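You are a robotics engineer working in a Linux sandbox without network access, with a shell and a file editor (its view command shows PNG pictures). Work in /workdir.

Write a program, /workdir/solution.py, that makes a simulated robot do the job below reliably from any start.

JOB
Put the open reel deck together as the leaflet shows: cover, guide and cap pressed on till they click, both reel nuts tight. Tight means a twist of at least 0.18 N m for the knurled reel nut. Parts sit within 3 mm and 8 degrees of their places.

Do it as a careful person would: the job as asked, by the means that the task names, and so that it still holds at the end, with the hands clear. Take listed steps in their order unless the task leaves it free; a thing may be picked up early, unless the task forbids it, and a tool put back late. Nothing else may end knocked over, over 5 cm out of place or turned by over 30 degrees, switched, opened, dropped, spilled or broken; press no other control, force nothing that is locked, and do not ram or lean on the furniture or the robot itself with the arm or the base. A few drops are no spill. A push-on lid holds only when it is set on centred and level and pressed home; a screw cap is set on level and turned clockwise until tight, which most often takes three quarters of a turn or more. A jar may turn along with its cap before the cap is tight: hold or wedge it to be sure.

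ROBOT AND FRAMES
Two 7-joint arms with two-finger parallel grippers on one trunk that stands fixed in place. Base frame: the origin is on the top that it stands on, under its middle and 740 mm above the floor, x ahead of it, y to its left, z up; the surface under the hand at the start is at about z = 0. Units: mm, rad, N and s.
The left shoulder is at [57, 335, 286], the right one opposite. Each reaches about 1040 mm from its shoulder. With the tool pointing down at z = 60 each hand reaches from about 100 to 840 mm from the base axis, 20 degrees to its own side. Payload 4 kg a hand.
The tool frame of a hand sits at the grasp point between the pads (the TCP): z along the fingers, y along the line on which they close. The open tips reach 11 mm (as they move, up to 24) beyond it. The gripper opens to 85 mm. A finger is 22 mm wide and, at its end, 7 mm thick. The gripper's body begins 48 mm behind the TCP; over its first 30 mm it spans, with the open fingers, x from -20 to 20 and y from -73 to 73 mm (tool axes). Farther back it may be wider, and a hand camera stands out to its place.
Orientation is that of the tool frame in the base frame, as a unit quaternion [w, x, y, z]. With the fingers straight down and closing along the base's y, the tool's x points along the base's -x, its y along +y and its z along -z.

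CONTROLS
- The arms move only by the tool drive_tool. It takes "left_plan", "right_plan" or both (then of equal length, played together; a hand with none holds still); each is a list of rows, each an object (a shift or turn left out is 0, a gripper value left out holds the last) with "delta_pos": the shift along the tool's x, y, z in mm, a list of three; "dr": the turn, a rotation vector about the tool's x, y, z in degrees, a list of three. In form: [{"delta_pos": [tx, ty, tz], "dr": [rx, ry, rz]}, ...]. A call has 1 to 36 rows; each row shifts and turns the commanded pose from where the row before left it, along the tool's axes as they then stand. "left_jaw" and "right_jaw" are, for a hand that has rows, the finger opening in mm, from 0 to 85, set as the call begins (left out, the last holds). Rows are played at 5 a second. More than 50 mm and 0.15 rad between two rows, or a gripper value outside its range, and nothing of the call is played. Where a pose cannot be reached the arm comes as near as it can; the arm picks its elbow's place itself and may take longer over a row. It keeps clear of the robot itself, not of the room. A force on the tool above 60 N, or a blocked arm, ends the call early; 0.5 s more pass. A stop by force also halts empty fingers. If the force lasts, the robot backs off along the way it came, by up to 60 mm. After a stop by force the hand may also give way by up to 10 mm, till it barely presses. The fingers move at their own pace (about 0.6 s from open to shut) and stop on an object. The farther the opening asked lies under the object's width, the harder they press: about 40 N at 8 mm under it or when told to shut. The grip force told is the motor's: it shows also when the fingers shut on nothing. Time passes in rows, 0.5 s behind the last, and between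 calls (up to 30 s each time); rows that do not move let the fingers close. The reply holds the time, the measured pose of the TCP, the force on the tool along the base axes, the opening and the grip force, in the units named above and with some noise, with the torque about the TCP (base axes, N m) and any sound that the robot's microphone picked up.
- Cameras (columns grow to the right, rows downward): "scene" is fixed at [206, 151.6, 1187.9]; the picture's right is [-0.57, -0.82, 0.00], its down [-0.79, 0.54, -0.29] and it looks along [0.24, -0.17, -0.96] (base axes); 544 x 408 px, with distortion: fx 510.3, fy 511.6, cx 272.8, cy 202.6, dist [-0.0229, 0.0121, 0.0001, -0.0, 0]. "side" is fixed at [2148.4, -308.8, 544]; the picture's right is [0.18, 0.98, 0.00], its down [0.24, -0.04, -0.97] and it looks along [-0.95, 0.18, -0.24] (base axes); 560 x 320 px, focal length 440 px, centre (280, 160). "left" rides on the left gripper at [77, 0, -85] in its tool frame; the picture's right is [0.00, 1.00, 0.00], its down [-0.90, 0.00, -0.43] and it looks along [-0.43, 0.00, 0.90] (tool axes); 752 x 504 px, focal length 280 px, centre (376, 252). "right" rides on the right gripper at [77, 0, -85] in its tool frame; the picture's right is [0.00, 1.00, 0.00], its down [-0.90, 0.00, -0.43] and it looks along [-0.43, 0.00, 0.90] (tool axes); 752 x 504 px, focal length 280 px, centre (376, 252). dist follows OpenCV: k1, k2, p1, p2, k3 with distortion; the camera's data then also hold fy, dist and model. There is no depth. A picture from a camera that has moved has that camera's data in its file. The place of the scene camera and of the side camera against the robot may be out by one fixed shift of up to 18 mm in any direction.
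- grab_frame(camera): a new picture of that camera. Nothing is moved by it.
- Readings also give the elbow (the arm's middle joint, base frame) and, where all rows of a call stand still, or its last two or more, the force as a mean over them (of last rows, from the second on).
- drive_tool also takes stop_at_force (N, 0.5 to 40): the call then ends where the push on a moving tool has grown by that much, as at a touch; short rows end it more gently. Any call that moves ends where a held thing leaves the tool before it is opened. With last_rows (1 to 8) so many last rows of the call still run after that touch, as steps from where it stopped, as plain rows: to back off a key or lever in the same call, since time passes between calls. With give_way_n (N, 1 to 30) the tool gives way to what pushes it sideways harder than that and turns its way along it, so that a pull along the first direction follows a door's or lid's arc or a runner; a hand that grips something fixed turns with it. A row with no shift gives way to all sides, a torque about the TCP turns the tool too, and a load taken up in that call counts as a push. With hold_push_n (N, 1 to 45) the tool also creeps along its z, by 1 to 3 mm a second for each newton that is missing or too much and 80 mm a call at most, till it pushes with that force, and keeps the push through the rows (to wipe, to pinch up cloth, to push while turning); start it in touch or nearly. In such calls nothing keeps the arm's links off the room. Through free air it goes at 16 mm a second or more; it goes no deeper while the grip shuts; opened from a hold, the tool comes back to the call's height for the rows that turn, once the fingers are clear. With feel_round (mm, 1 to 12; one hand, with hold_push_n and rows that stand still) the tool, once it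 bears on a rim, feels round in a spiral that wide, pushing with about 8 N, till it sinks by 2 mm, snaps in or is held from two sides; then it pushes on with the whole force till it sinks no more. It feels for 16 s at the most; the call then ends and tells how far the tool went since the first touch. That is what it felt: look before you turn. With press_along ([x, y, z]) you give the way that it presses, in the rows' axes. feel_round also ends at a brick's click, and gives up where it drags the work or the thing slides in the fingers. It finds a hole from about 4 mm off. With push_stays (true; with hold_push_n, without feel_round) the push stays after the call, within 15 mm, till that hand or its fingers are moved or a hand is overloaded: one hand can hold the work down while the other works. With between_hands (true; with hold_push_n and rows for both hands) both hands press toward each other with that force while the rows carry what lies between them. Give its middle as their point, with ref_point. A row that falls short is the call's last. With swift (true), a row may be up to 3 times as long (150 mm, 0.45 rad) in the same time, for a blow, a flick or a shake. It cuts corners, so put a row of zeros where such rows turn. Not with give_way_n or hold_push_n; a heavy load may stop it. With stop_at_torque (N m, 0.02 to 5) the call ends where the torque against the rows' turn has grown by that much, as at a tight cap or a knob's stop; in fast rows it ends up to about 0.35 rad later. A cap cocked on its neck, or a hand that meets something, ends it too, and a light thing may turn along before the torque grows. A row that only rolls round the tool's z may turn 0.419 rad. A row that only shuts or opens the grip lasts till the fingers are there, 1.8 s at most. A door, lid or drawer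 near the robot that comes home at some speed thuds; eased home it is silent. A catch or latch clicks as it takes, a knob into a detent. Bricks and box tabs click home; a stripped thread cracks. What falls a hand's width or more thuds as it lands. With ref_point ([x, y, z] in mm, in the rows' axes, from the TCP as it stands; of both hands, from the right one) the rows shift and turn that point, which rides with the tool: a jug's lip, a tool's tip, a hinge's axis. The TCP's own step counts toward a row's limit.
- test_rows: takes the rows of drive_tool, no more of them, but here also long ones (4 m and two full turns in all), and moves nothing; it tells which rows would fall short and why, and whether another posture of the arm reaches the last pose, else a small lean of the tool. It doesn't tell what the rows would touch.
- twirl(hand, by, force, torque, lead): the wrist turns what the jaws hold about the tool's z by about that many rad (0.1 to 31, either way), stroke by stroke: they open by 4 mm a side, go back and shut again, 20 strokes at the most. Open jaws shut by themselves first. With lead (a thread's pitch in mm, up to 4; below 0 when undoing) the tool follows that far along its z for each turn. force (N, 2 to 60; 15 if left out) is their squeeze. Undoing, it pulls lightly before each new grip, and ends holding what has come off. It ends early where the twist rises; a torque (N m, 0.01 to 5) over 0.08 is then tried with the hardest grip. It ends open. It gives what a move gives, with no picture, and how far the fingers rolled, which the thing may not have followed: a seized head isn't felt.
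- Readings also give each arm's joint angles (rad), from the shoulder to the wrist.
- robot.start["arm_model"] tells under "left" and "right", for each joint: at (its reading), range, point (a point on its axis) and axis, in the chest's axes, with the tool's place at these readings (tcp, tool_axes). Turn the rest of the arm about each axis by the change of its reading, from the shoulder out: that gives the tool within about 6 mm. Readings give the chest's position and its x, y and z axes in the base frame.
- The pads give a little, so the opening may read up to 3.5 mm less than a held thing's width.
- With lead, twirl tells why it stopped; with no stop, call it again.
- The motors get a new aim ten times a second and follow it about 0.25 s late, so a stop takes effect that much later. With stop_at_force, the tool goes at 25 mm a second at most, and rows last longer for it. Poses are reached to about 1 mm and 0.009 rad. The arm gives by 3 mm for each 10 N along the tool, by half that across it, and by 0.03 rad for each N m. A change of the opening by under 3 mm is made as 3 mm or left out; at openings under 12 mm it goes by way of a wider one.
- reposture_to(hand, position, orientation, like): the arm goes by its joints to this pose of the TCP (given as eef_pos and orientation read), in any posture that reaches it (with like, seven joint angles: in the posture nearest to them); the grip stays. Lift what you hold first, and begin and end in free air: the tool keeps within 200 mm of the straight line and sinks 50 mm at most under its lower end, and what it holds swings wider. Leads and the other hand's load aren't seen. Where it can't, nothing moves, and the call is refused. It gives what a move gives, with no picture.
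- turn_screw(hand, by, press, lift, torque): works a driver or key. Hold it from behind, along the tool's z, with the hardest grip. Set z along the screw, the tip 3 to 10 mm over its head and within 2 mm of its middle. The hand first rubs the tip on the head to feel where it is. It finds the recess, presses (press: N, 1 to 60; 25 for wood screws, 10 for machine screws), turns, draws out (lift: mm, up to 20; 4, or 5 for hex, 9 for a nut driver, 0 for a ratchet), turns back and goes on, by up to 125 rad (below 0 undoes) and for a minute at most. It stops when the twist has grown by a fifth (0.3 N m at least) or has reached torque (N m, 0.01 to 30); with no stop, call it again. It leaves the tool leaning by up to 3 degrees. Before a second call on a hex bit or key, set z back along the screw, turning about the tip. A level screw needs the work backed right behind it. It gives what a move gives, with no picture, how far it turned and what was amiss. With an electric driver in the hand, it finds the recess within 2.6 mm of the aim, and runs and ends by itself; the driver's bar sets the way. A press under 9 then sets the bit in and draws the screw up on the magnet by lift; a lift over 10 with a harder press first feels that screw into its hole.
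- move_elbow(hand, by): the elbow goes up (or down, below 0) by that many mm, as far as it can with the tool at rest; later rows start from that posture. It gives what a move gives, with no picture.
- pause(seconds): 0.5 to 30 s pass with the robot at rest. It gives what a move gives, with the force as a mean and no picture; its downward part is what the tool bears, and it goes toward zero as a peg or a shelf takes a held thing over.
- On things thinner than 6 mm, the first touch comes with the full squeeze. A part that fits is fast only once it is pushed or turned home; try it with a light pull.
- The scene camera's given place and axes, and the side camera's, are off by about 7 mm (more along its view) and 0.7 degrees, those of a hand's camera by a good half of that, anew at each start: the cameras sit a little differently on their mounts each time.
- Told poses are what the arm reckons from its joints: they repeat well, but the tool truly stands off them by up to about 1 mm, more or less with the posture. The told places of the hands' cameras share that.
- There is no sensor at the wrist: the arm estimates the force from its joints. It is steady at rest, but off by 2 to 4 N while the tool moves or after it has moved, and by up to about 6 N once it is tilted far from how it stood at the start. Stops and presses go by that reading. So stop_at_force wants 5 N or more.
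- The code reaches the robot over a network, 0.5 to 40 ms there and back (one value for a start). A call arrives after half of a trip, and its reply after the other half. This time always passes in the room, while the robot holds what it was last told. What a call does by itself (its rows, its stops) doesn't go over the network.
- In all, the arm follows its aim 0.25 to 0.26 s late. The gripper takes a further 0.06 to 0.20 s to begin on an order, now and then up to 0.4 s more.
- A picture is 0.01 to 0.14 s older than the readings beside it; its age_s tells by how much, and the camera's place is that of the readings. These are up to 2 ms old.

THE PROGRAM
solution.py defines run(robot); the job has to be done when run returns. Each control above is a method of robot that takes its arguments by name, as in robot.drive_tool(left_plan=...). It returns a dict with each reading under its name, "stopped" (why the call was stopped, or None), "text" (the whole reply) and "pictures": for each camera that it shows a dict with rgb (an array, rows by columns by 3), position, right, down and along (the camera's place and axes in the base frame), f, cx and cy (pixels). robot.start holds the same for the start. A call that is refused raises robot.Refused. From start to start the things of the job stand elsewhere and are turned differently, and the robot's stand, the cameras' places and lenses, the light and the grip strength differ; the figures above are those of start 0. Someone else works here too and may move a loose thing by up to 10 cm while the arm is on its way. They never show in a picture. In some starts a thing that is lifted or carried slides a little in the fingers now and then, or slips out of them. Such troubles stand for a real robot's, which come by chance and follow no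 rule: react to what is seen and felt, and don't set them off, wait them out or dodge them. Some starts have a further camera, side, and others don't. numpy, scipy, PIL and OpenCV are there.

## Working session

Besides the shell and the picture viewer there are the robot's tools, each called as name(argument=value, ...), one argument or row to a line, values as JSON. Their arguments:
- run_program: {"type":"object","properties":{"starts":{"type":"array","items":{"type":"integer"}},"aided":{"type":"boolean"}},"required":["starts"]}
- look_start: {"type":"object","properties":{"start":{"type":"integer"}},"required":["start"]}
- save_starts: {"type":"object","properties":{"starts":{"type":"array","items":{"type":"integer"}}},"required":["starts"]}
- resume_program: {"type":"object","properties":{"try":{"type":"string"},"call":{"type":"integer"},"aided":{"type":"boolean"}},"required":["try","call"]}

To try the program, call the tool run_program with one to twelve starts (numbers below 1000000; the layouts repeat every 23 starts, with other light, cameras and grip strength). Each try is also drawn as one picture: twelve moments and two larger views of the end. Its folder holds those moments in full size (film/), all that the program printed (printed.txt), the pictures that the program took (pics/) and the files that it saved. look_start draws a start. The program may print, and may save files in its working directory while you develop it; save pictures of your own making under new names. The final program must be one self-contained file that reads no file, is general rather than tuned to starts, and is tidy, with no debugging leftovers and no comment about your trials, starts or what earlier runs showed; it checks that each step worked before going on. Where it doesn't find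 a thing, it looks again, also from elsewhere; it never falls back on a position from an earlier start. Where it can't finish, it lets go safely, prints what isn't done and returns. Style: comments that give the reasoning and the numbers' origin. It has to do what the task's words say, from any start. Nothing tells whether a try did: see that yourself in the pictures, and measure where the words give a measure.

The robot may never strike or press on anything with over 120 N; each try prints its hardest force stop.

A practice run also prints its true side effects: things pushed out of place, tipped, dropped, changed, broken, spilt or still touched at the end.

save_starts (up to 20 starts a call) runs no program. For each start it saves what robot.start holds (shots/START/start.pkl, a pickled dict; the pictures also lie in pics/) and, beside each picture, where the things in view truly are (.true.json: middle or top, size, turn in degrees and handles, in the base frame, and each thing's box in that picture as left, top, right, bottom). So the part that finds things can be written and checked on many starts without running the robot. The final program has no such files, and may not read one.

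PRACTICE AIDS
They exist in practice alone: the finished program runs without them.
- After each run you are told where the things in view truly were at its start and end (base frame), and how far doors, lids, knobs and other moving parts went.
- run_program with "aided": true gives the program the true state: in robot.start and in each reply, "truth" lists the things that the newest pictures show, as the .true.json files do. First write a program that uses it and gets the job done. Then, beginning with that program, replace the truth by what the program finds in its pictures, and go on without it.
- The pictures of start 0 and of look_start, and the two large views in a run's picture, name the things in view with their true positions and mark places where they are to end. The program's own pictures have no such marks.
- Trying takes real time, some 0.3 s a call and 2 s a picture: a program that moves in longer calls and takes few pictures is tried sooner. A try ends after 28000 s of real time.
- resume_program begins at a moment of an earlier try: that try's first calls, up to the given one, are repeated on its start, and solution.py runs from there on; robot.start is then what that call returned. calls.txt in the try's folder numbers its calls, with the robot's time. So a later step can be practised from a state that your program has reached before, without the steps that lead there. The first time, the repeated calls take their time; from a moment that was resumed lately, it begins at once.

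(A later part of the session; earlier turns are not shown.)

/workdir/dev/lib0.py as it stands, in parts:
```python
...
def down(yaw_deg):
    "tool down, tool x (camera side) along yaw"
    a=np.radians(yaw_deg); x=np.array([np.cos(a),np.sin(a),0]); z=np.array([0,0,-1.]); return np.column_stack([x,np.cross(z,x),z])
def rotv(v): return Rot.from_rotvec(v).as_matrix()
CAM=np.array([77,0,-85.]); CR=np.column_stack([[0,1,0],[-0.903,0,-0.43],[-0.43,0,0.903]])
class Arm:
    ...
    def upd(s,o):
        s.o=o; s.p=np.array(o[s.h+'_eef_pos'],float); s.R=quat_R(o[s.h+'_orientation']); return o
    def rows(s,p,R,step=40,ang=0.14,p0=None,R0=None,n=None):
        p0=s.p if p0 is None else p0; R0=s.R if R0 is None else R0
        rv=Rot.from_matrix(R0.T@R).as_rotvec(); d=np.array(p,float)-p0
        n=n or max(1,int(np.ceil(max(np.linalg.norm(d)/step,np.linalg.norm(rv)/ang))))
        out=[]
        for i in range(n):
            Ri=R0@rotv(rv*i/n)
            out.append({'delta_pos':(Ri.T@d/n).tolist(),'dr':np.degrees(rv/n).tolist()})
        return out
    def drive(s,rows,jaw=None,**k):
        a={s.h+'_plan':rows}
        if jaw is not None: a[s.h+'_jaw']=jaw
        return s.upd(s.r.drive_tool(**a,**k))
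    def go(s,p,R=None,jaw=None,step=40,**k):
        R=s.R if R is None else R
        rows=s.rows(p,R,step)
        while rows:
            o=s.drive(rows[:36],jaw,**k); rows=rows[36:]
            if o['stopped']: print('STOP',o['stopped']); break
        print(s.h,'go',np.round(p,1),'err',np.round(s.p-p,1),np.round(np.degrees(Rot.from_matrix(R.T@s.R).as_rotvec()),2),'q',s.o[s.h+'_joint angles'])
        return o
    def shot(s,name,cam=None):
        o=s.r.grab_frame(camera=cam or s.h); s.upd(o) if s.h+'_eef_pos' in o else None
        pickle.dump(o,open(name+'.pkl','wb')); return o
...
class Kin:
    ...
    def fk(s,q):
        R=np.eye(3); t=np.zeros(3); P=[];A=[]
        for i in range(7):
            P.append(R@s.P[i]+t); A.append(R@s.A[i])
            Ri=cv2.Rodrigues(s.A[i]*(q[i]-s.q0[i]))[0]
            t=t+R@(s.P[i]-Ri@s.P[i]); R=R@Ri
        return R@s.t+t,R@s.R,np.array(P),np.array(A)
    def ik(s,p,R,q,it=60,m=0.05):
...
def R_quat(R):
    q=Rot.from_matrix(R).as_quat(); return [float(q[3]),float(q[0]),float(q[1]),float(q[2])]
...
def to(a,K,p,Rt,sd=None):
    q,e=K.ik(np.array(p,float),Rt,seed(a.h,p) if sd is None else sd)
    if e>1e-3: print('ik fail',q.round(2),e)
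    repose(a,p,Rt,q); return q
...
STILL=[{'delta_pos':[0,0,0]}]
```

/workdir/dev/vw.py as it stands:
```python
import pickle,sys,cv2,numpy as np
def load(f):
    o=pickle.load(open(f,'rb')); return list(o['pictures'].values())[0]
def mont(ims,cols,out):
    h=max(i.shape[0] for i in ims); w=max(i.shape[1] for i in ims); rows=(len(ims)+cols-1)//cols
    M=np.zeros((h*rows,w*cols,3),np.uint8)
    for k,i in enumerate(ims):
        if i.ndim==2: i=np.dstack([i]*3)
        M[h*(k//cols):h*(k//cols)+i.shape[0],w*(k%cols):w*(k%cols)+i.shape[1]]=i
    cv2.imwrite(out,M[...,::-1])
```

```bash
cd /workdir && cat > dev/e1.py <<'EOF'
def run(robot):
    st=robot.start
    L=Arm(robot,'left'); R=Arm(robot,'right'); KL=Kin(st,'left'); KR=Kin(st,'right')
    Z=np.array([0,0,1.])
    d=np.array([474,-2,0.]); a=np.radians(42); u=np.array([np.cos(a),np.sin(a),0]); v=np.cross(Z,u)
    D=lambda a,b,c:d+u*a+v*b+Z*c
    to(R,KR,D(0,-30,300),down(42)); R.drive(STILL,jaw=0)
    n=[0]
    def view(target,yaw,pitch,dist,off=12):
        # camera at 'dist' from target, on side 'yaw', tool leaning by pitch (camera side low when >0)
        Rt=down(yaw); Rt=Rt@rotv([0,-np.radians(pitch),0])
        dr=CR@np.array([0,-np.sin(np.radians(off)),np.cos(np.radians(off))])
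        p=target-Rt@(CAM+dr*dist)
        tip=(p+Rt[:,2]*24)[2]
        assert tip>112 or dist<0,(tip,)
        up=R.p.copy()
        R.go(p,Rt); R.shot('v%02d'%n[0]); n[0]+=1
    for yaw in (-90,-48,0,42,90,130):
        view(D(0,-15,62),yaw,-12,260)
    for yaw in (130,42,-48):
        view(D(0,-50,62),yaw,5,200)
    for yaw in (-48,42):
        view(D(0,0,62),yaw,-25,330,10)
    for tg in [(-70,-58),(0,-58),(72,-62),(80,50),(-80,50)]:
        for yaw in (-48,-5):
            view(D(*tg,80),yaw,40,150,25) if 0 else None
    def low(target,yaw,pitch,back,h):
        Rt=down(yaw)@rotv([0,-np.radians(pitch),0]); o=np.array([np.cos(np.radians(yaw)),np.sin(np.radians(yaw)),0])
        cam=target+o*back+Z*h; p=cam-Rt@CAM; print('tip',p+Rt[:,2]*24,'cam',cam)
        R.go(p,Rt); R.shot('v%02d'%n[0]); n[0]+=1
    for tg in [(-70,-58),(0,-58),(72,-62)]:
        low(D(*tg,62),-48,45,70,62)
        low(D(*tg,62),-48,0,0,145)
    for tg in [(80,50),(-80,50)]:
        R.go(D(tg[0],0,170),down(-48))
        low(D(*tg,62),-48,45,75,85)
        low(D(*tg,62),-48,0,20,160)
    # reel and board
    R.go(D(-150,-30,260),down(0))
    c=np.array([206,-148,0.])
    for k,(p,yaw,pitch) in enumerate([(c+[-40,40,150],-45,-10),(c+[-60,0,120],0,-20),(c+[60,-30,100],-30,20),(np.array([258,-202,250.]),-45,-15),(np.array([300,-100,330.]),-45,0)]):
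        if k<2: p=p+[60,-10,0]
        R.go(p,down(yaw)@rotv([0,-np.radians(pitch),0])); R.shot('v%02d'%n[0]); n[0]+=1
    R.go([420,-40,330],down(-45)@rotv([0,-0.5,0])); R.shot('v%02d'%n[0]); n[0]+=1
    R.go([520,100,380],down(-20)@rotv([0,-0.5,0])); R.shot('v%02d'%n[0]); n[0]+=1
EOF
cat dev/lib0.py dev/e1.py > solution.py
cat > dev/dry.py <<'EOF'
# dry run: kinematic stand-in for the robot, prints the lowest points
import sys
src=open('solution.py').read(); exec(src)
np.set_printoptions(precision=2,suppress=True,linewidth=200)
class Fake:
    class Refused(Exception): pass
    def __init__(s,n):
        s.start=pickle.load(open(f'shots/{n}/start.pkl','rb')); s.K={h:Kin(s.start,h) for h in ('left','right')}; s.q={h:np.array(s.start[h+'_joint angles']) for h in s.K}
    def out(s):
        o=dict(s.start)
        for h in s.K:
            p,R,P,A=s.K[h].fk(s.q[h]); o[h+'_eef_pos']=p; o[h+'_orientation']=R_quat(R); o[h+'_joint angles']=s.q[h].round(2).tolist()+[('E',P[3].round().tolist(),'W',P[5].round().tolist())]
        return o
    def drive_tool(s,**k):
        for h in s.K:
            p,R,_,_=s.K[h].fk(s.q[h])
            for r in k.get(h+'_plan',[]):
                p=p+R@np.array(r.get('delta_pos',[0,0,0])); R=R@rotv(np.radians(r.get('dr',[0,0,0]))); s.q[h],e=s.K[h].ik(p,R,s.q[h],m=0)
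        return s.out()
    def reposture_to(s,hand,position,orientation,like=None): s.q[hand]=np.array(like); return s.out()
    def grab_frame(s,camera): return s.out()
import os; f=Fake(int(sys.argv[1])); os.chdir('/tmp'); run(f)
EOF
python3 dev/dry.py 11
```

```text
right repose [494.1 -24.3 300. ] err [-0. -0. -0.] [0.6, 0.55, -0.02, 1.14, 0.01, 1.46, 0.11, ('E', [244.0, -211.0, 645.0], 'W', [494.0, -24.0, 609.0])] 0.0 None
right go [484.   37.9 222.8] err [-0. -0.  0.] [ 0. -0. -0.] q [1.02, 0.81, 0.53, 0.99, -0.2, 1.54, -2.16, ('E', [227.0, -72.0, 573.0], 'W', [484.0, 102.0, 526.0])]
right go [449.9  24.8 222.8] err [-0. -0.  0.] [0. 0. 0.] q [1.08, 0.61, 0.4, 1.34, -0.02, 1.23, -1.58, ('E', [179.0, -118.0, 629.0], 'W', [407.0, 72.0, 526.0])]
right go [433.  -13.1 222.8] err [-0.  0.  0.] [0. 0. 0.] q [0.93, 0.4, 0.19, 1.66, 0.09, 0.93, -0.81, ('E', [164.0, -201.0, 673.0], 'W', [369.0, -13.0, 526.0])]
right go [446.1 -47.3 222.8] err [-0. -0. -0.] [-0.  0.  0.] q [0.58, 0.35, -0.04, 1.75, -0.01, 0.84, 0.12, ('E', [182.0, -256.0, 682.0], 'W', [398.0, -90.0, 526.0])]
right go [484.  -64.2 222.8] err [-0. -0.  0.] [-0.  0. -0.] q [0.25, 0.48, -0.28, 1.56, -0.06, 1.02, 1.1, ('E', [248.0, -287.0, 660.0], 'W', [484.0, -129.0, 526.0])]
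right go [516.8 -52.2 222.8] err [-0. -0. -0.] [-0.  0.  0.] q [0.2, 0.68, -0.43, 1.24, 0.06, 1.3, 1.7, ('E', [318.0, -284.0, 615.0], 'W', [558.0, -102.0, 526.0])]
right go [520.8 -55.1 173.8] err [-0. -0.  0.] [-0. -0. -0.] q [0.42, 0.67, -0.3, 1.38, 0.3, 1.13, 1.49, ('E', [299.0, -230.0, 618.0], 'W', [504.0, -34.0, 482.0])]
right go [492.  -53.1 173.8] err [0. 0. 0.] [ 0. -0. -0.] q [0.61, 0.66, 0.06, 1.37, -0.02, 1.21, 0.18, ('E', [274.0, -188.0, 619.0], 'W', [512.0, -35.0, 482.0])]
right go [493.6 -23.7 173.8] err [ 0. -0.  0.] [ 0. -0. -0.] q [0.79, 0.66, 0.4, 1.4, -0.36, 1.17, -1.15, ('E', [247.0, -148.0, 616.0], 'W', [512.0, -44.0, 482.0])]
right go [414.8  63.8 277.9] err [-0. -0. -0.] [ 0. -0. -0.] q [1.37, 0.68, 0.61, 1.15, 0.06, 1.46, -1.71, ('E', [119.0, -68.0, 610.0], 'W', [327.0, 161.0, 558.0])]
right go [408.2 -61.2 277.9] err [-0. -0. -0.] [-0.  0.  0.] q [0.96, 0.07, 0.36, 1.99, -0.13, 0.65, 0.22, ('E', [83.0, -307.0, 705.0], 'W', [311.0, -149.0, 558.0])]
tip [419.62 -46.22 101.37] cam [ 507.63 -143.96  124.  ]
right go [431.  -58.8 118.3] err [ 0. -0.  0.] [-0. -0.  0.] q [0.46, 0.87, 0.43, 1.56, -0.92, 1.48, -0.48, ('E', [353.0, -192.0, 555.0], 'W', [577.0, -222.0, 337.0])]
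tip [409.27 -34.72  98.  ] cam [460.79 -91.94 207.  ]
right go [409.3 -34.7 122. ] err [-0. -0.  0.] [0. 0. 0.] q [1.19, 0.65, 0.76, 1.76, -0.54, 0.95, -1.04, ('E', [163.0, -92.0, 618.0], 'W', [409.0, -35.0, 432.0])]
tip [471.64   0.62 101.37] cam [559.65 -97.12 124.  ]
right go [483.  -12.  118.3] err [-0. -0. -0.] [ 0.  0. -0.] q [0.46, 0.97, 0.4, 1.29, -0.95, 1.55, -0.65, ('E', [374.0, -179.0, 521.0], 'W', [629.0, -175.0, 337.0])]
tip [461.29  12.12  98.  ] cam [512.81 -45.1  207.  ]
right go [461.3  12.1 122. ] err [-0. -0.  0.] [0. 0. 0.] q [1.12, 0.78, 0.74, 1.5, -0.56, 1.08, -1.1, ('E', [196.0, -64.0, 582.0], 'W', [461.0, 12.0, 432.0])]
tip [527.83  45.82 101.37] cam [615.83 -51.92 124.  ]
right go [539.2  33.2 118.3] err [-0. -0. -0.] [ 0.  0. -0.] q [0.45, 1.11, 0.37, 0.94, -0.98, 1.64, -0.85, ('E', [404.0, -171.0, 470.0], 'W', [686.0, -130.0, 337.0])]
tip [517.47  57.32  98.  ] cam [568.99   0.1  207.  ]
right go [517.5  57.3 122. ] err [-0. -0.  0.] [0. 0. 0.] q [1.03, 0.92, 0.72, 1.18, -0.59, 1.24, -1.17, ('E', [239.0, -44.0, 537.0], 'W', [518.0, 57.0, 432.0])]
right go [533.5  51.5 170. ] err [-0. -0. -0.] [ 0.  0. -0.] q [0.99, 0.89, 0.73, 1.07, -0.56, 1.36, -1.18, ('E', [247.0, -58.0, 547.0], 'W', [533.0, 51.0, 479.0])]
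tip [462.17 130.69 124.37] cam [550.18  32.95 147.  ]
right go [473.5 118.1 141.3] err [-0. -0.  0.] [ 0.  0. -0.] q [0.63, 1.01, 0.36, 1.09, -1.03, 1.53, -0.92, ('E', [353.0, -124.0, 506.0], 'W', [620.0, -45.0, 360.0])]
tip [461.85 131.05 113.  ] cam [513.38  73.82 222.  ]
right go [461.9 131.  137. ] err [-0. -0.  0.] [ 0. -0.  0.] q [1.16, 0.93, 0.72, 1.1, -0.58, 1.3, -1.35, ('E', [201.0, -21.0, 534.0], 'W', [462.0, 131.0, 447.0])]
right go [414.5 -55.5 170. ] err [-0. -0.  0.] [0. 0. 0.] q [1.19, 0.56, 0.81, 1.73, -0.46, 1.05, -1.06, ('E', [152.0, -121.0, 639.0], 'W', [415.0, -56.0, 480.0])]
tip [343.27  23.63 124.37] cam [431.28 -74.11 147.  ]
right go [354.6  11.  141.3] err [-0. -0.  0.] [ 0.  0. -0.] q [0.66, 0.75, 0.44, 1.75, -1.0, 1.37, -0.54, ('E', [290.0, -158.0, 593.0], 'W', [501.0, -152.0, 360.0])]
tip [342.95  23.99 113.  ] cam [394.47 -33.24 222.  ]
right go [343.  24. 137.] err [-0. -0.  0.] [ 0. -0.  0.] q [1.39, 0.62, 0.76, 1.76, -0.5, 0.97, -1.27, ('E', [111.0, -88.0, 627.0], 'W', [343.0, 24.0, 447.0])]
right go [ 382.6 -124.7  260. ] err [-0. -0. -0.] [ 0.  0. -0.] q [1.12, 0.26, 0.7, 1.78, -0.18, 1.17, -0.36, ('E', [114.0, -234.0, 692.0], 'W', [383.0, -125.0, 569.0])]
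right go [ 226. -118.  150.] err [-0.  0. -0.] [ 0. -0. -0.] q [1.72, 0.23, 0.75, 2.28, 0.03, 0.73, -1.79, ('E', [52.0, -231.0, 695.0], 'W', [188.0, -80.0, 455.0])]
right go [ 206. -158.  120.] err [16.  55.3 21.7] [5.33 1.78 1.41] q [1.94, 0.14, 0.69, 2.53, 0.71, 0.38, -1.92, ('E', [44.0, -271.0, 702.0], 'W', [107.0, -131.0, 428.0])]
right go [ 266. -178.  100.] err [-0. -0. -0.] [ 0.  0. -0.] q [0.66, 0.44, 0.44, 2.26, -0.58, 0.84, -0.28, ('E', [206.0, -225.0, 666.0], 'W', [358.0, -231.0, 391.0])]
right go [ 258. -202.  250.] err [-0. -0.  0.] [ 0. -0.  0.] q [1.33, -0.11, 0.38, 2.2, 0.33, 1.12, -1.9, ('E', [55.0, -376.0, 704.0], 'W', [201.0, -145.0, 549.0])]
right go [ 300. -100.  330.] err [-0. -0.  0.] [ 0.  0. -0.] q [1.26, 0.05, 0.53, 1.74, -0.03, 1.36, -1.51, ('E', [74.0, -308.0, 706.0], 'W', [300.0, -100.0, 640.0])]
right go [420 -40 330] err [-0. -0. -0.] [ 0.  0. -0.] q [0.75, 0.51, 0.63, 1.3, -0.69, 1.73, -0.92, ('E', [218.0, -193.0, 651.0], 'W', [525.0, -145.0, 602.0])]
right go [520 100 380] err [ 126.4 -130.  -107. ] [ 22.96 -34.35  50.04] q [0.12, 1.35, 1.04, 0.03, -2.1, 2.04, -1.9, ('E', [470.0, -290.0, 374.0], 'W', [777.0, -260.0, 433.0])]
```

```bash
cd /workdir && sed -i 's/(c+\[-60,0,120\],0,-20)/(c+[-10,0,110],0,0)/; s/R.go(\[520,100,380\],down(-20)@rotv(\[0,-0.5,0\]))/R.go([380,40,330],down(-20)@rotv([0,-0.5,0]))/' dev/e1.py && cat dev/lib0.py dev/e1.py > solution.py && python3 dev/dry.py 11 | tail -7
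```

```text
right go [ 226. -118.  150.] err [-0.  0. -0.] [ 0. -0. -0.] q [1.72, 0.23, 0.75, 2.28, 0.03, 0.73, -1.79, ('E', [52.0, -231.0, 695.0], 'W', [188.0, -80.0, 455.0])]
right go [ 256. -158.  110.] err [-0. -0. -0.] [0. 0. 0.] q [1.09, 0.26, 0.46, 2.38, -0.23, 0.53, -0.45, ('E', [117.0, -233.0, 691.0], 'W', [256.0, -158.0, 419.0])]
right go [ 266. -178.  100.] err [ 0. -0.  0.] [ 0.  0. -0.] q [0.67, 0.44, 0.46, 2.26, -0.59, 0.84, -0.27, ('E', [205.0, -222.0, 666.0], 'W', [358.0, -231.0, 391.0])]
right go [ 258. -202.  250.] err [-0. -0.  0.] [ 0. -0.  0.] q [1.35, -0.12, 0.4, 2.2, 0.34, 1.12, -1.9, ('E', [56.0, -377.0, 704.0], 'W', [201.0, -145.0, 549.0])]
right go [ 300. -100.  330.] err [-0.  0.  0.] [ 0.  0. -0.] q [1.29, 0.05, 0.56, 1.74, -0.03, 1.36, -1.5, ('E', [73.0, -307.0, 706.0], 'W', [300.0, -100.0, 640.0])]
right go [420 -40 330] err [-0. -0. -0.] [ 0.  0. -0.] q [0.76, 0.52, 0.65, 1.3, -0.7, 1.73, -0.91, ('E', [218.0, -190.0, 650.0], 'W', [525.0, -145.0, 602.0])]
right go [380  40 330] err [-0. -0. -0.] [ 0.  0. -0.] q [0.86, 0.65, 0.53, 1.04, -0.66, 1.88, -0.8, ('E', [233.0, -140.0, 619.0], 'W', [519.0, -11.0, 602.0])]
```

run_program(
  starts=[11],
  aided=true,
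)

```text
start 11: the program ran to its end; ended at 70 s after 61 calls; force stops 0; side effects: none; picture: runs/007_start11/film.png
truly, at the start (base frame, mm): open reel deck middle [474.0, -2.0, 53.0], turned 42.0 degrees; reel platter middle [341.0, -318.0, 16.0], turned 74.0 degrees; silver tape reel middle [206.0, -148.0, 50.0], turned 24.0 degrees; reel platter middle [834.0, 284.0, 7.0], turned 69.0 degrees; empty red reel middle [644.0, 277.0, 50.0], turned 64.0 degrees; rubber pinch roller middle [661.0, 372.0, 16.0], turned -28.0 degrees; knurled reel nut middle [204.0, -245.0, 18.0], turned 5.0 degrees; knurled reel nut middle [735.0, 207.0, 18.0], turned -38.0 degrees; roller cap middle [289.0, -426.0, 7.0], turned 132.0 degrees; brass tape guide middle [253.0, -403.0, 9.0], turned 157.0 degrees; head cover middle [594.0, 195.0, 21.0], turned 170.0 degrees; blue synth lead middle [624.0, 533.0, 2.0]; green synth lead middle [656.0, 566.0, 2.0]; white synth lead middle [689.0, 598.0, 2.0]; reel board middle [258.0, -202.0, 27.0], turned 44.0 degrees; blue synth plug middle [697.0, 442.0, 7.0], turned 45.0 degrees
truly, at the end (base frame, mm): open reel deck middle [474.0, -2.0, 53.0], turned 42.0 degrees; reel platter middle [341.0, -318.0, 16.0], turned 74.0 degrees; silver tape reel middle [206.0, -148.0, 50.0], turned 24.0 degrees; reel platter middle [834.0, 284.0, 7.0], turned 69.0 degrees; empty red reel middle [644.0, 277.0, 50.0], turned 64.0 degrees; rubber pinch roller middle [661.0, 372.0, 16.0], turned -28.0 degrees; knurled reel nut middle [204.0, -245.0, 18.0], turned 5.0 degrees; knurled reel nut middle [735.0, 207.0, 18.0], turned -38.0 degrees; roller cap middle [289.0, -426.0, 7.0], turned 132.0 degrees; brass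 tape guide middle [253.0, -403.0, 9.0], turned 157.0 degrees; head cover middle [594.0, 195.0, 21.0], turned 170.0 degrees; reel deck leaflet middle [253.0, 232.0, 133.0], turned 51.0 degrees; blue synth lead middle [624.0, 533.0, 2.0]; green synth lead middle [656.0, 566.0, 2.0]; white synth lead middle [689.0, 598.0, 2.0]; blue synth plug middle [697.0, 442.0, 7.0], turned 45.0 degrees
.426, 1.035, -1.206]
tip [527.82636467  45.82207736 101.372583  ] cam [615.83166747 -51.91771331 124.        ]
right go [539.2  33.2 118.3] err [-0.5  0.9 -0.2] [ 0.05  0.09 -0.05] q [0.386, 1.1, 0.195, 0.937, -0.852, 1.578, -0.895]
tip [517.46946834  57.32457604  98.        ] cam [5.68992525e+02 1.02424478e-01 2.07000000e+02]
right go [517.5  57.3 122. ] err [0.4 0.3 0.7] [0.05 0.1  0.05] q [0.951, 0.881, 0.529, 1.178, -0.431, 1.19, -1.264]
right go [533.5  51.5 170. ] err [ 0.3 -0.8 -0.3] [0.05 0.1  0.05] q [0.913, 0.853, 0.538, 1.068, -0.408, 1.318, -1.269]
tip [462.1745484  130.69161853 124.372583  ] cam [550.1798512   32.95182787 147.        ]
right go [473.5 118.1 141.3] err [-0.4  0.5  1.1] [-0.09  0.11 -0.1 ] q [0.555, 0.998, 0.188, 1.086, -0.904, 1.456, -0.969]
tip [461.85461116 131.04694483 113.        ] cam [513.37766785  73.82479327 222.        ]
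right go [461.9 131.  137. ] err [ 0.  -0.1 -0.9] [-0.09 -0.21  0.16] q [1.086, 0.895, 0.532, 1.098, -0.435, 1.255, -1.429]
right go [414.5 -55.5 170. ] err [-0.2 -0.6  0.4] [-0.09 -0.21  0.16] q [1.061, 0.513, 0.6, 1.728, -0.339, 1.007, -1.175]
tip [343.27137632  23.63072152 124.372583  ] cam [431.27667912 -74.10906915 147.        ]
right go [354.6  11.  141.3] err [ 0.2  0.1 -0.4] [-0.2   0.27 -0.22] q [0.564, 0.724, 0.276, 1.742, -0.93, 1.286, -0.599]
tip [342.95143908  23.98604782 113.        ] cam [394.47449577 -33.23610374 222.        ]
right go [343.  24. 137.] err [0.1 1.1 0.1] [0.15 0.06 0.16] q [1.286, 0.574, 0.586, 1.756, -0.387, 0.925, -1.379]
right go [ 382.6 -124.7  260. ] err [ 0.8 -1.4  0.1] [ 0.23 -0.23 -0.23] q [0.946, 0.236, 0.487, 1.77, -0.124, 1.168, -0.417]
right go [ 226. -118.  150.] err [ 0.3  0.2 -0.3] [0.02 0.3  0.25] q [2.0, 0.314, 1.122, 2.286, -0.155, 0.74, -1.569]
right go [ 256. -158.  110.] err [ 0.2  0.3 -0.7] [ 0.   -0.11  0.  ] q [1.087, 0.267, 0.452, 2.384, -0.232, 0.531, -0.449]
right go [ 266. -178.  100.] err [0.  0.5 0.4] [ 0.07 -0.07 -0.22] q [0.661, 0.435, 0.449, 2.264, -0.579, 0.843, -0.278]
right go [ 258. -202.  250.] err [ 0.  -0.3 -0.2] [-0.19 -0.13  0.04] q [1.175, -0.105, 0.241, 2.19, 0.314, 1.117, -1.869]
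right go [ 300. -100.  330.] err [0.4 0.5 0.4] [ 0.04  0.11 -0.33] q [1.084, 0.054, 0.344, 1.731, -0.017, 1.36, -1.518]
right go [420 -40 330] err [ 0.3 -1.  -0.8] [0.3  0.11 0.33] q [0.602, 0.478, 0.377, 1.304, -0.595, 1.658, -1.004]
right go [380  40 330] err [-1.2 -0.2  0.1] [-0.37  0.03 -0.07] q [0.726, 0.627, 0.248, 1.033, -0.525, 1.822, -0.895]
```

```bash
cd /workdir; ls runs; python3 -c "
import sys,glob; sys.path.insert(0,'dev')
from vw import *
r=sorted(glob.glob('runs/*'))[-1]
fs=sorted(glob.glob(r+'/v*.pkl')); print(len(fs))
mont([np.rot90(load(f)['rgb'],2)[100:,76:676] for f in fs[11:21]],3,'v/a.png')
mont([np.rot90(load(f)['rgb'],2)[100:,76:676] for f in fs[0:2]+fs[21:]],3,'v/b.png')
"
```

```text
003_start2
004_start2
006_start11
007_start11
28
```

View /workdir/v/a.png

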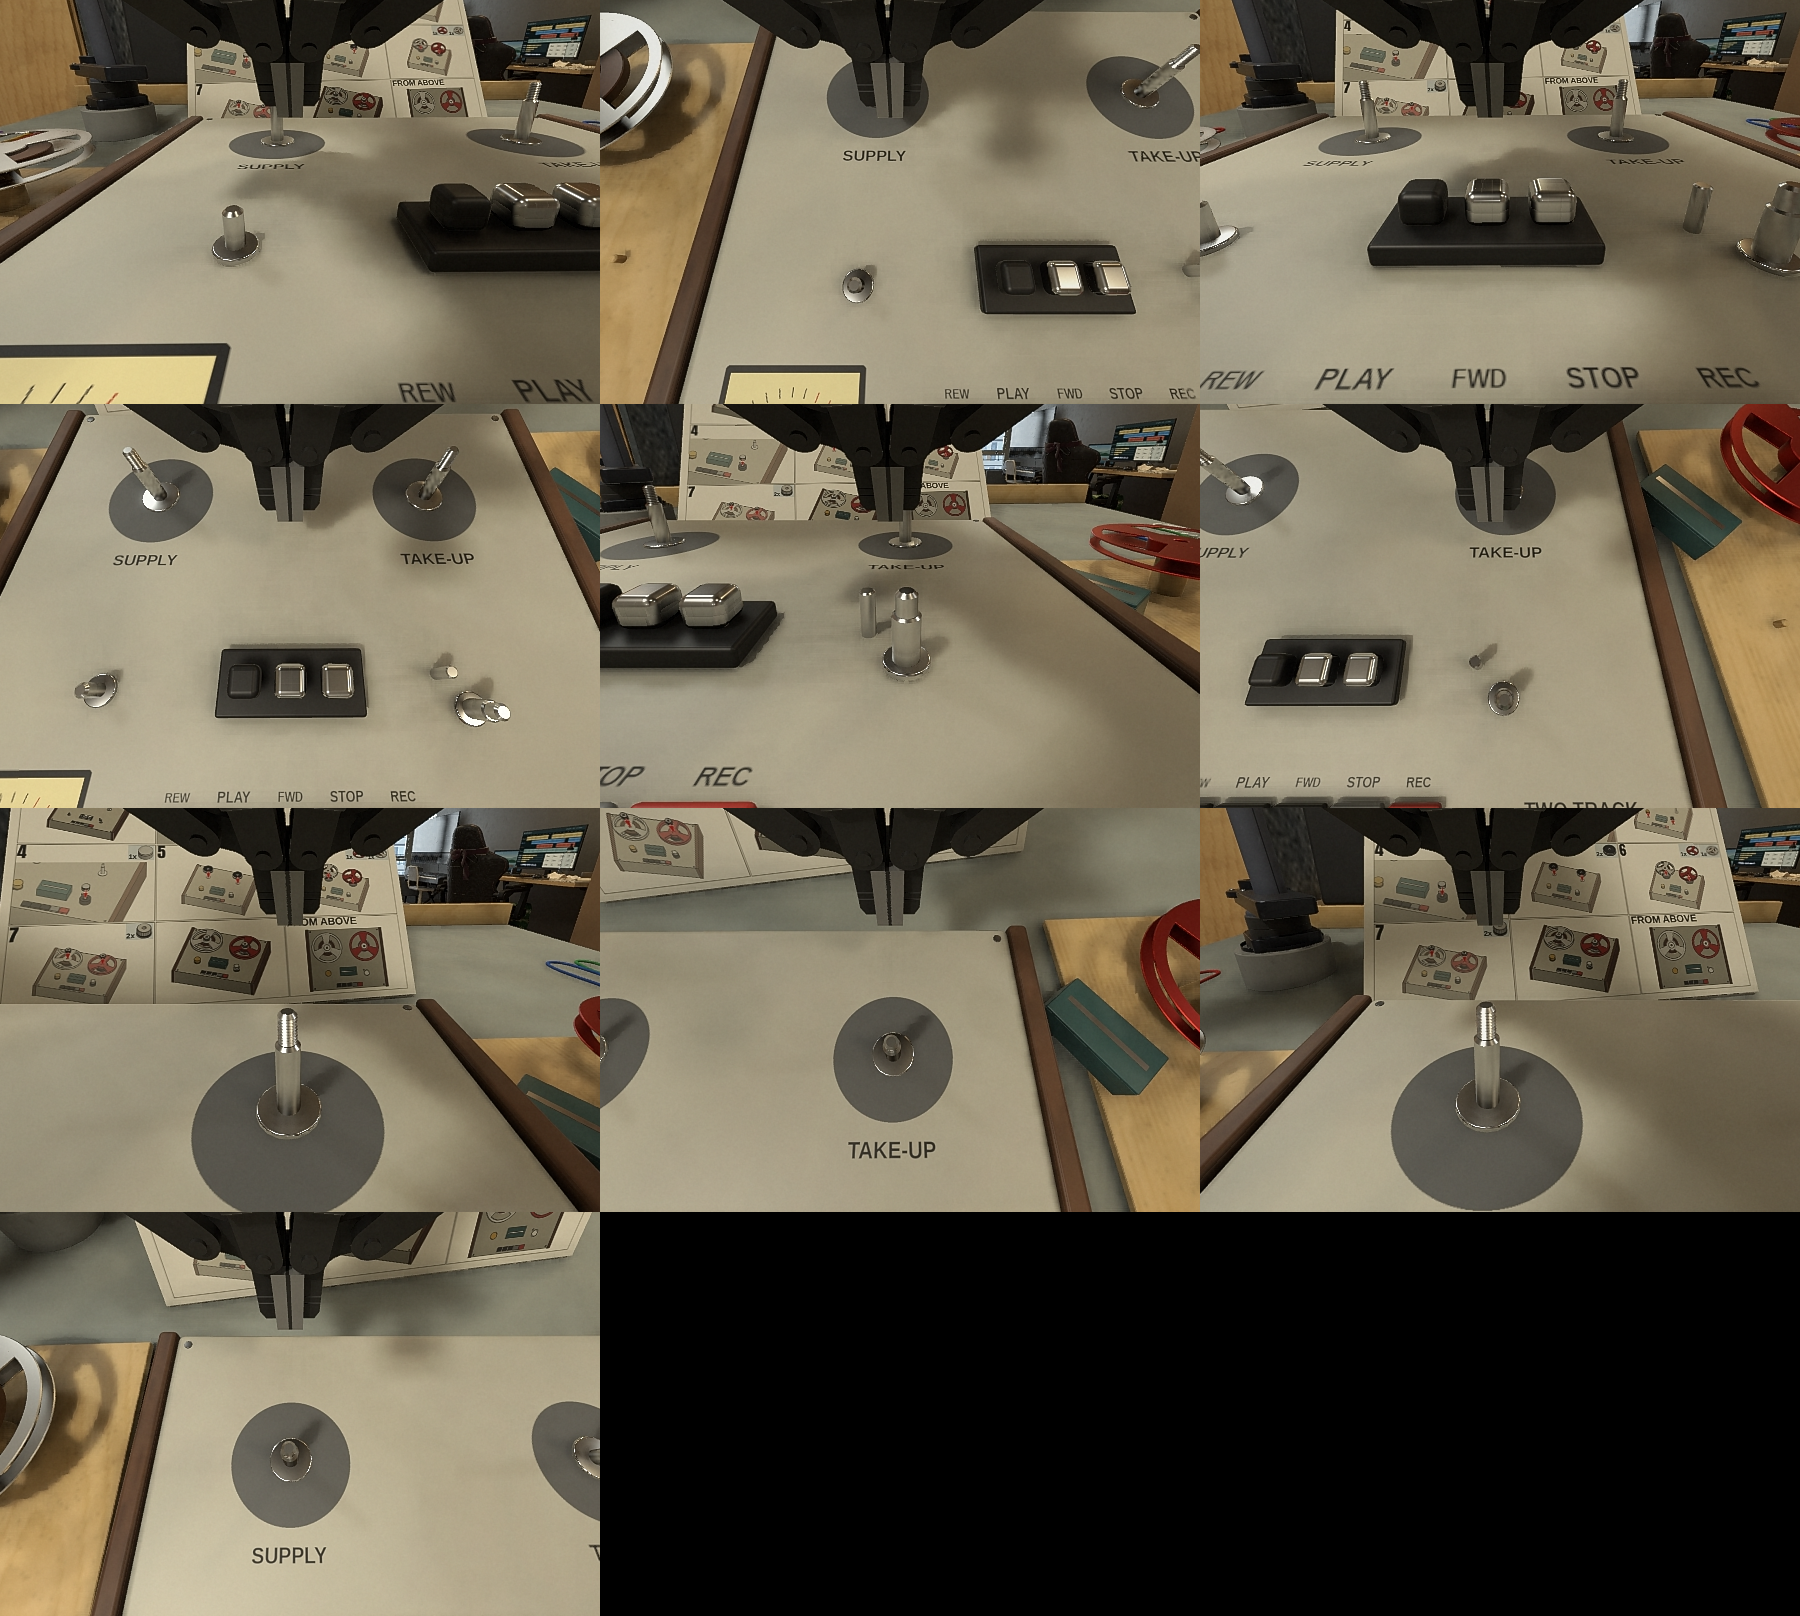

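View /workdir/v/b.png

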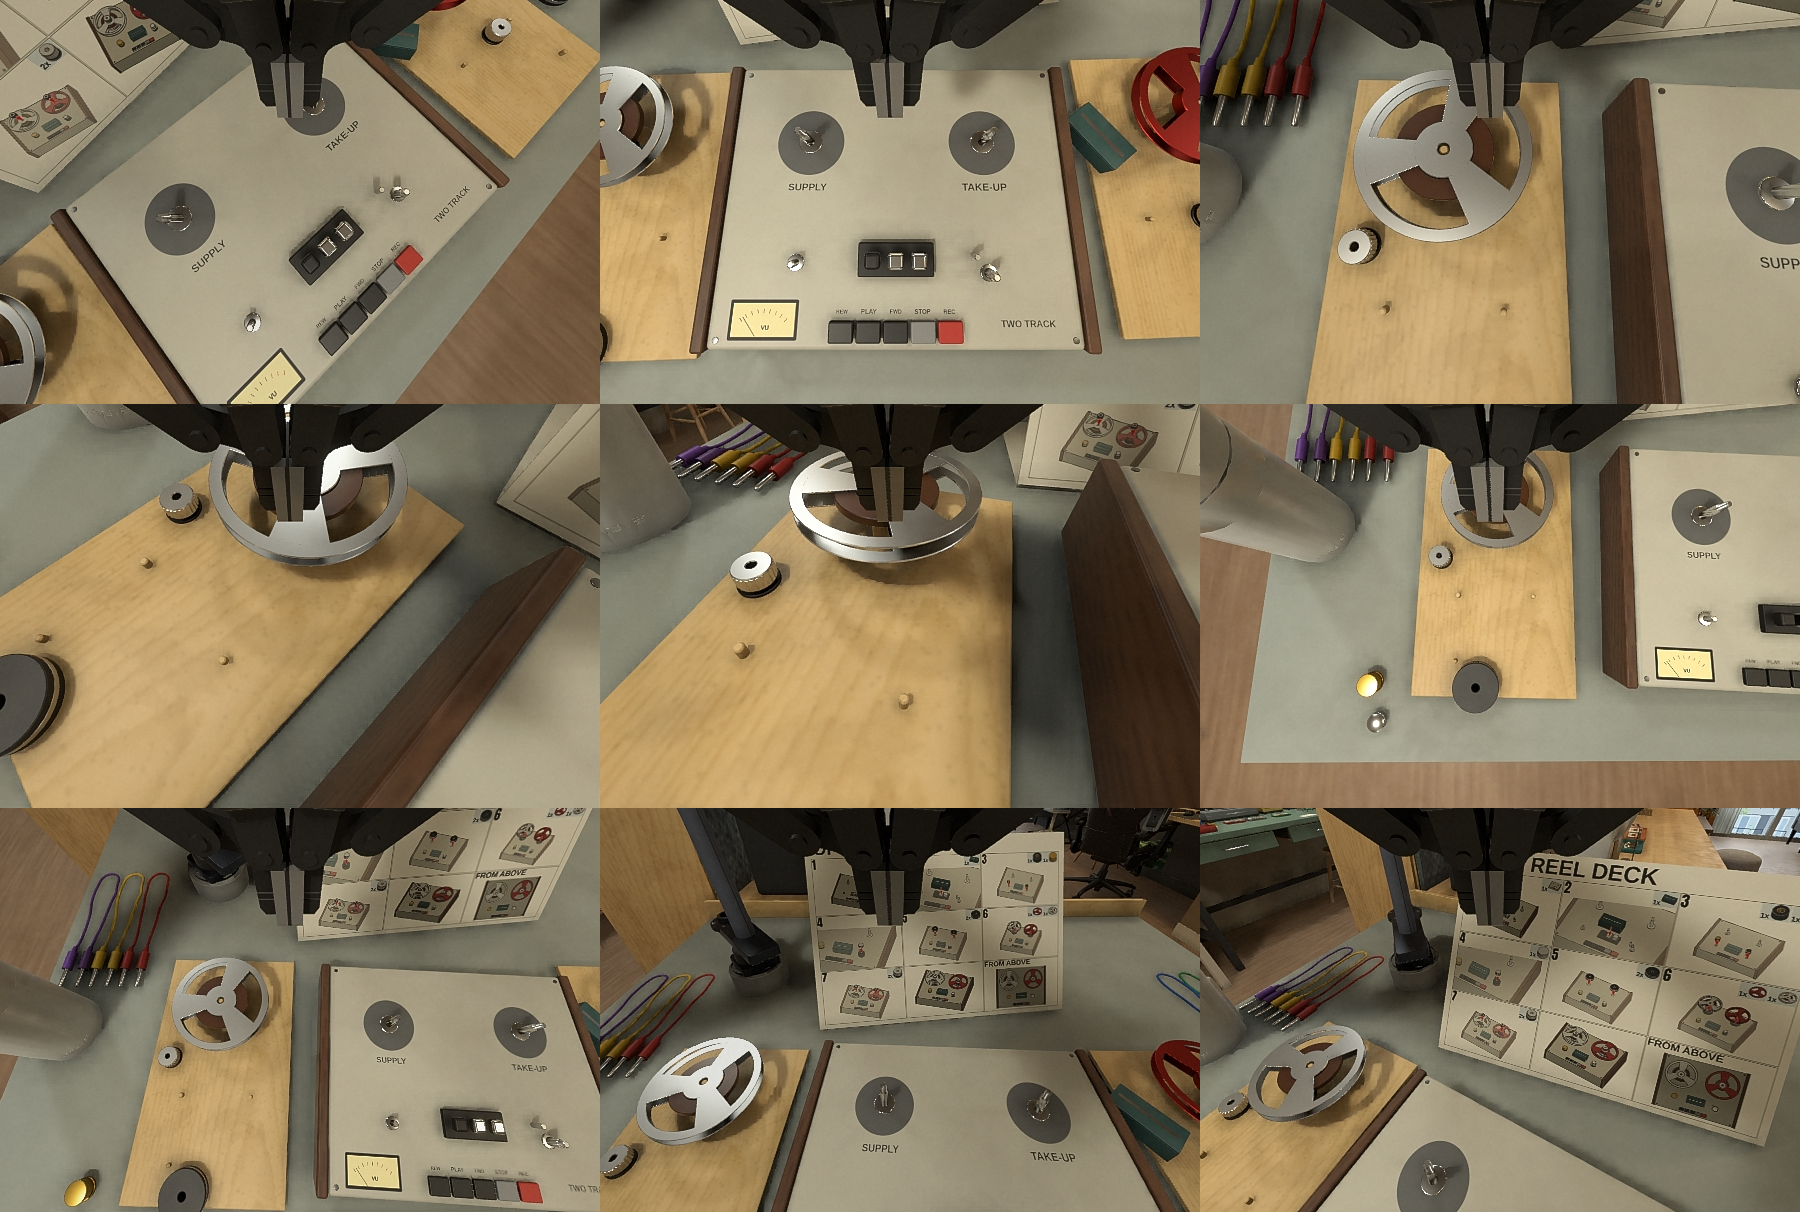

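```bash
cd /workdir && cat > dev/ba.py <<'EOF'
import sys,glob; sys.path.insert(0,'dev')
from vw import *
from scipy.spatial.transform import Rotation as Rot
from scipy.optimize import least_squares
np.set_printoptions(precision=3,suppress=True,linewidth=200)
fs=sorted(glob.glob('runs/007_start11/v*.pkl')); V=[load(f) for f in fs]
def pose(p,he):
    C=np.column_stack([p['right'],p['down'],p['along']]); C=Rot.from_matrix(C).as_matrix()
    return np.array(p['position'])+C@he[:3], C@Rot.from_rotvec(he[3:6]).as_matrix()
def proj(p,he,X):
    o,C=pose(p,he); x=(X-o)@C; f=p['f']*(1+he[6]); return x[...,:2]/x[...,2:]*f+[p['cx']+he[7],p['cy']+he[8]]
def back(p,he,uv,z):
    o,C=pose(p,he); f=p['f']*(1+he[6]); d=np.c_[(uv-[p['cx']+he[7],p['cy']+he[8]])/f,np.ones(len(uv))]@C.T; return o+d*((z-o[2])/d[:,2:])
def grid(d,z,s=0.25,U=180,W=140):
    a=d[2]; u,v=np.meshgrid(np.arange(-U,U,s),np.arange(W,-W,-s))
    return np.dstack([d[0]+u*np.cos(a)-v*np.sin(a),d[1]+u*np.sin(a)+v*np.cos(a),np.full(u.shape,z)])
def ortho(p,he,G):
    uv=proj(p,he,G).astype(np.float32); return cv2.remap(p['rgb'],uv[...,0],uv[...,1],cv2.INTER_CUBIC)
if __name__=='__main__':
    he=np.zeros(9); d=[474,-2,np.radians(42)]
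    G=grid(d,62,0.5); sift=cv2.SIFT_create(contrastThreshold=0.02); F=[]
    use=list(range(11))+[12,14,16,18,20,21,24,25]
    for i in use:
        im=cv2.cvtColor(ortho(V[i],he,G),cv2.COLOR_RGB2GRAY); k,de=sift.detectAndCompute(im,None)
        pt=np.array([x.pt for x in k]); X=np.stack([cv2.remap(G[...,j].astype(np.float32),pt[:,:1].astype(np.float32),pt[:,1:].astype(np.float32),cv2.INTER_LINEAR)[:,0] for j in range(3)],1)
        F.append((pt,de,proj(V[i],he,X)))
    M=[]
    for a in range(len(use)):
        for b in range(a):
            ms=cv2.BFMatcher().knnMatch(F[a][1],F[b][1],k=2)
            ms=[m for m,n in ms if m.distance<0.7*n.distance and np.linalg.norm(F[a][0][m.queryIdx]-F[b][0][m.trainIdx])<24 and abs(F[a][0][m.queryIdx][0]-360)<300 and abs(F[a][0][m.queryIdx][1]-280)<245]
            if ms: M.append((use[a],use[b],F[a][2][[m.queryIdx for m in ms]],F[b][2][[m.trainIdx for m in ms]]))
    print(sum(len(m[2]) for m in M))
    for free in (6,9):
        def res(x):
            he=np.zeros(9); he[:free]=x[1:]
            return np.concatenate([(back(V[a],he,ua,x[0])-back(V[b],he,ub,x[0]))[:,:2].ravel() for a,b,ua,ub in M])
        r=least_squares(res,np.r_[62,np.zeros(free)],loss='cauchy',f_scale=0.5,x_scale='jac')
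        print(r.x[0],r.x[1:4],np.degrees(r.x[4:7]),r.x[7:],np.median(np.abs(r.fun)))
        he=np.zeros(9); he[:free]=r.x[1:]; z=r.x[0]
    np.save('dev/he.npy',np.r_[z,he])
    G=grid(d,z)
    S=np.median([ortho(V[i],he,G) for i in range(11)],0).astype(np.uint8)
    mont([S],1,'v/a.png')
EOF
python3 dev/ba.py
```

```text
7500
68.89344177098091 [-3.492 -0.341 -1.142] [ 0.081 -0.223  0.191] [] 0.2367385966584905
68.92040094784302 [-3.691 -0.348 -0.987] [ 0.073 -0.249  0.191] [-0.001 -0.39   0.033] 0.22846031185228455
```

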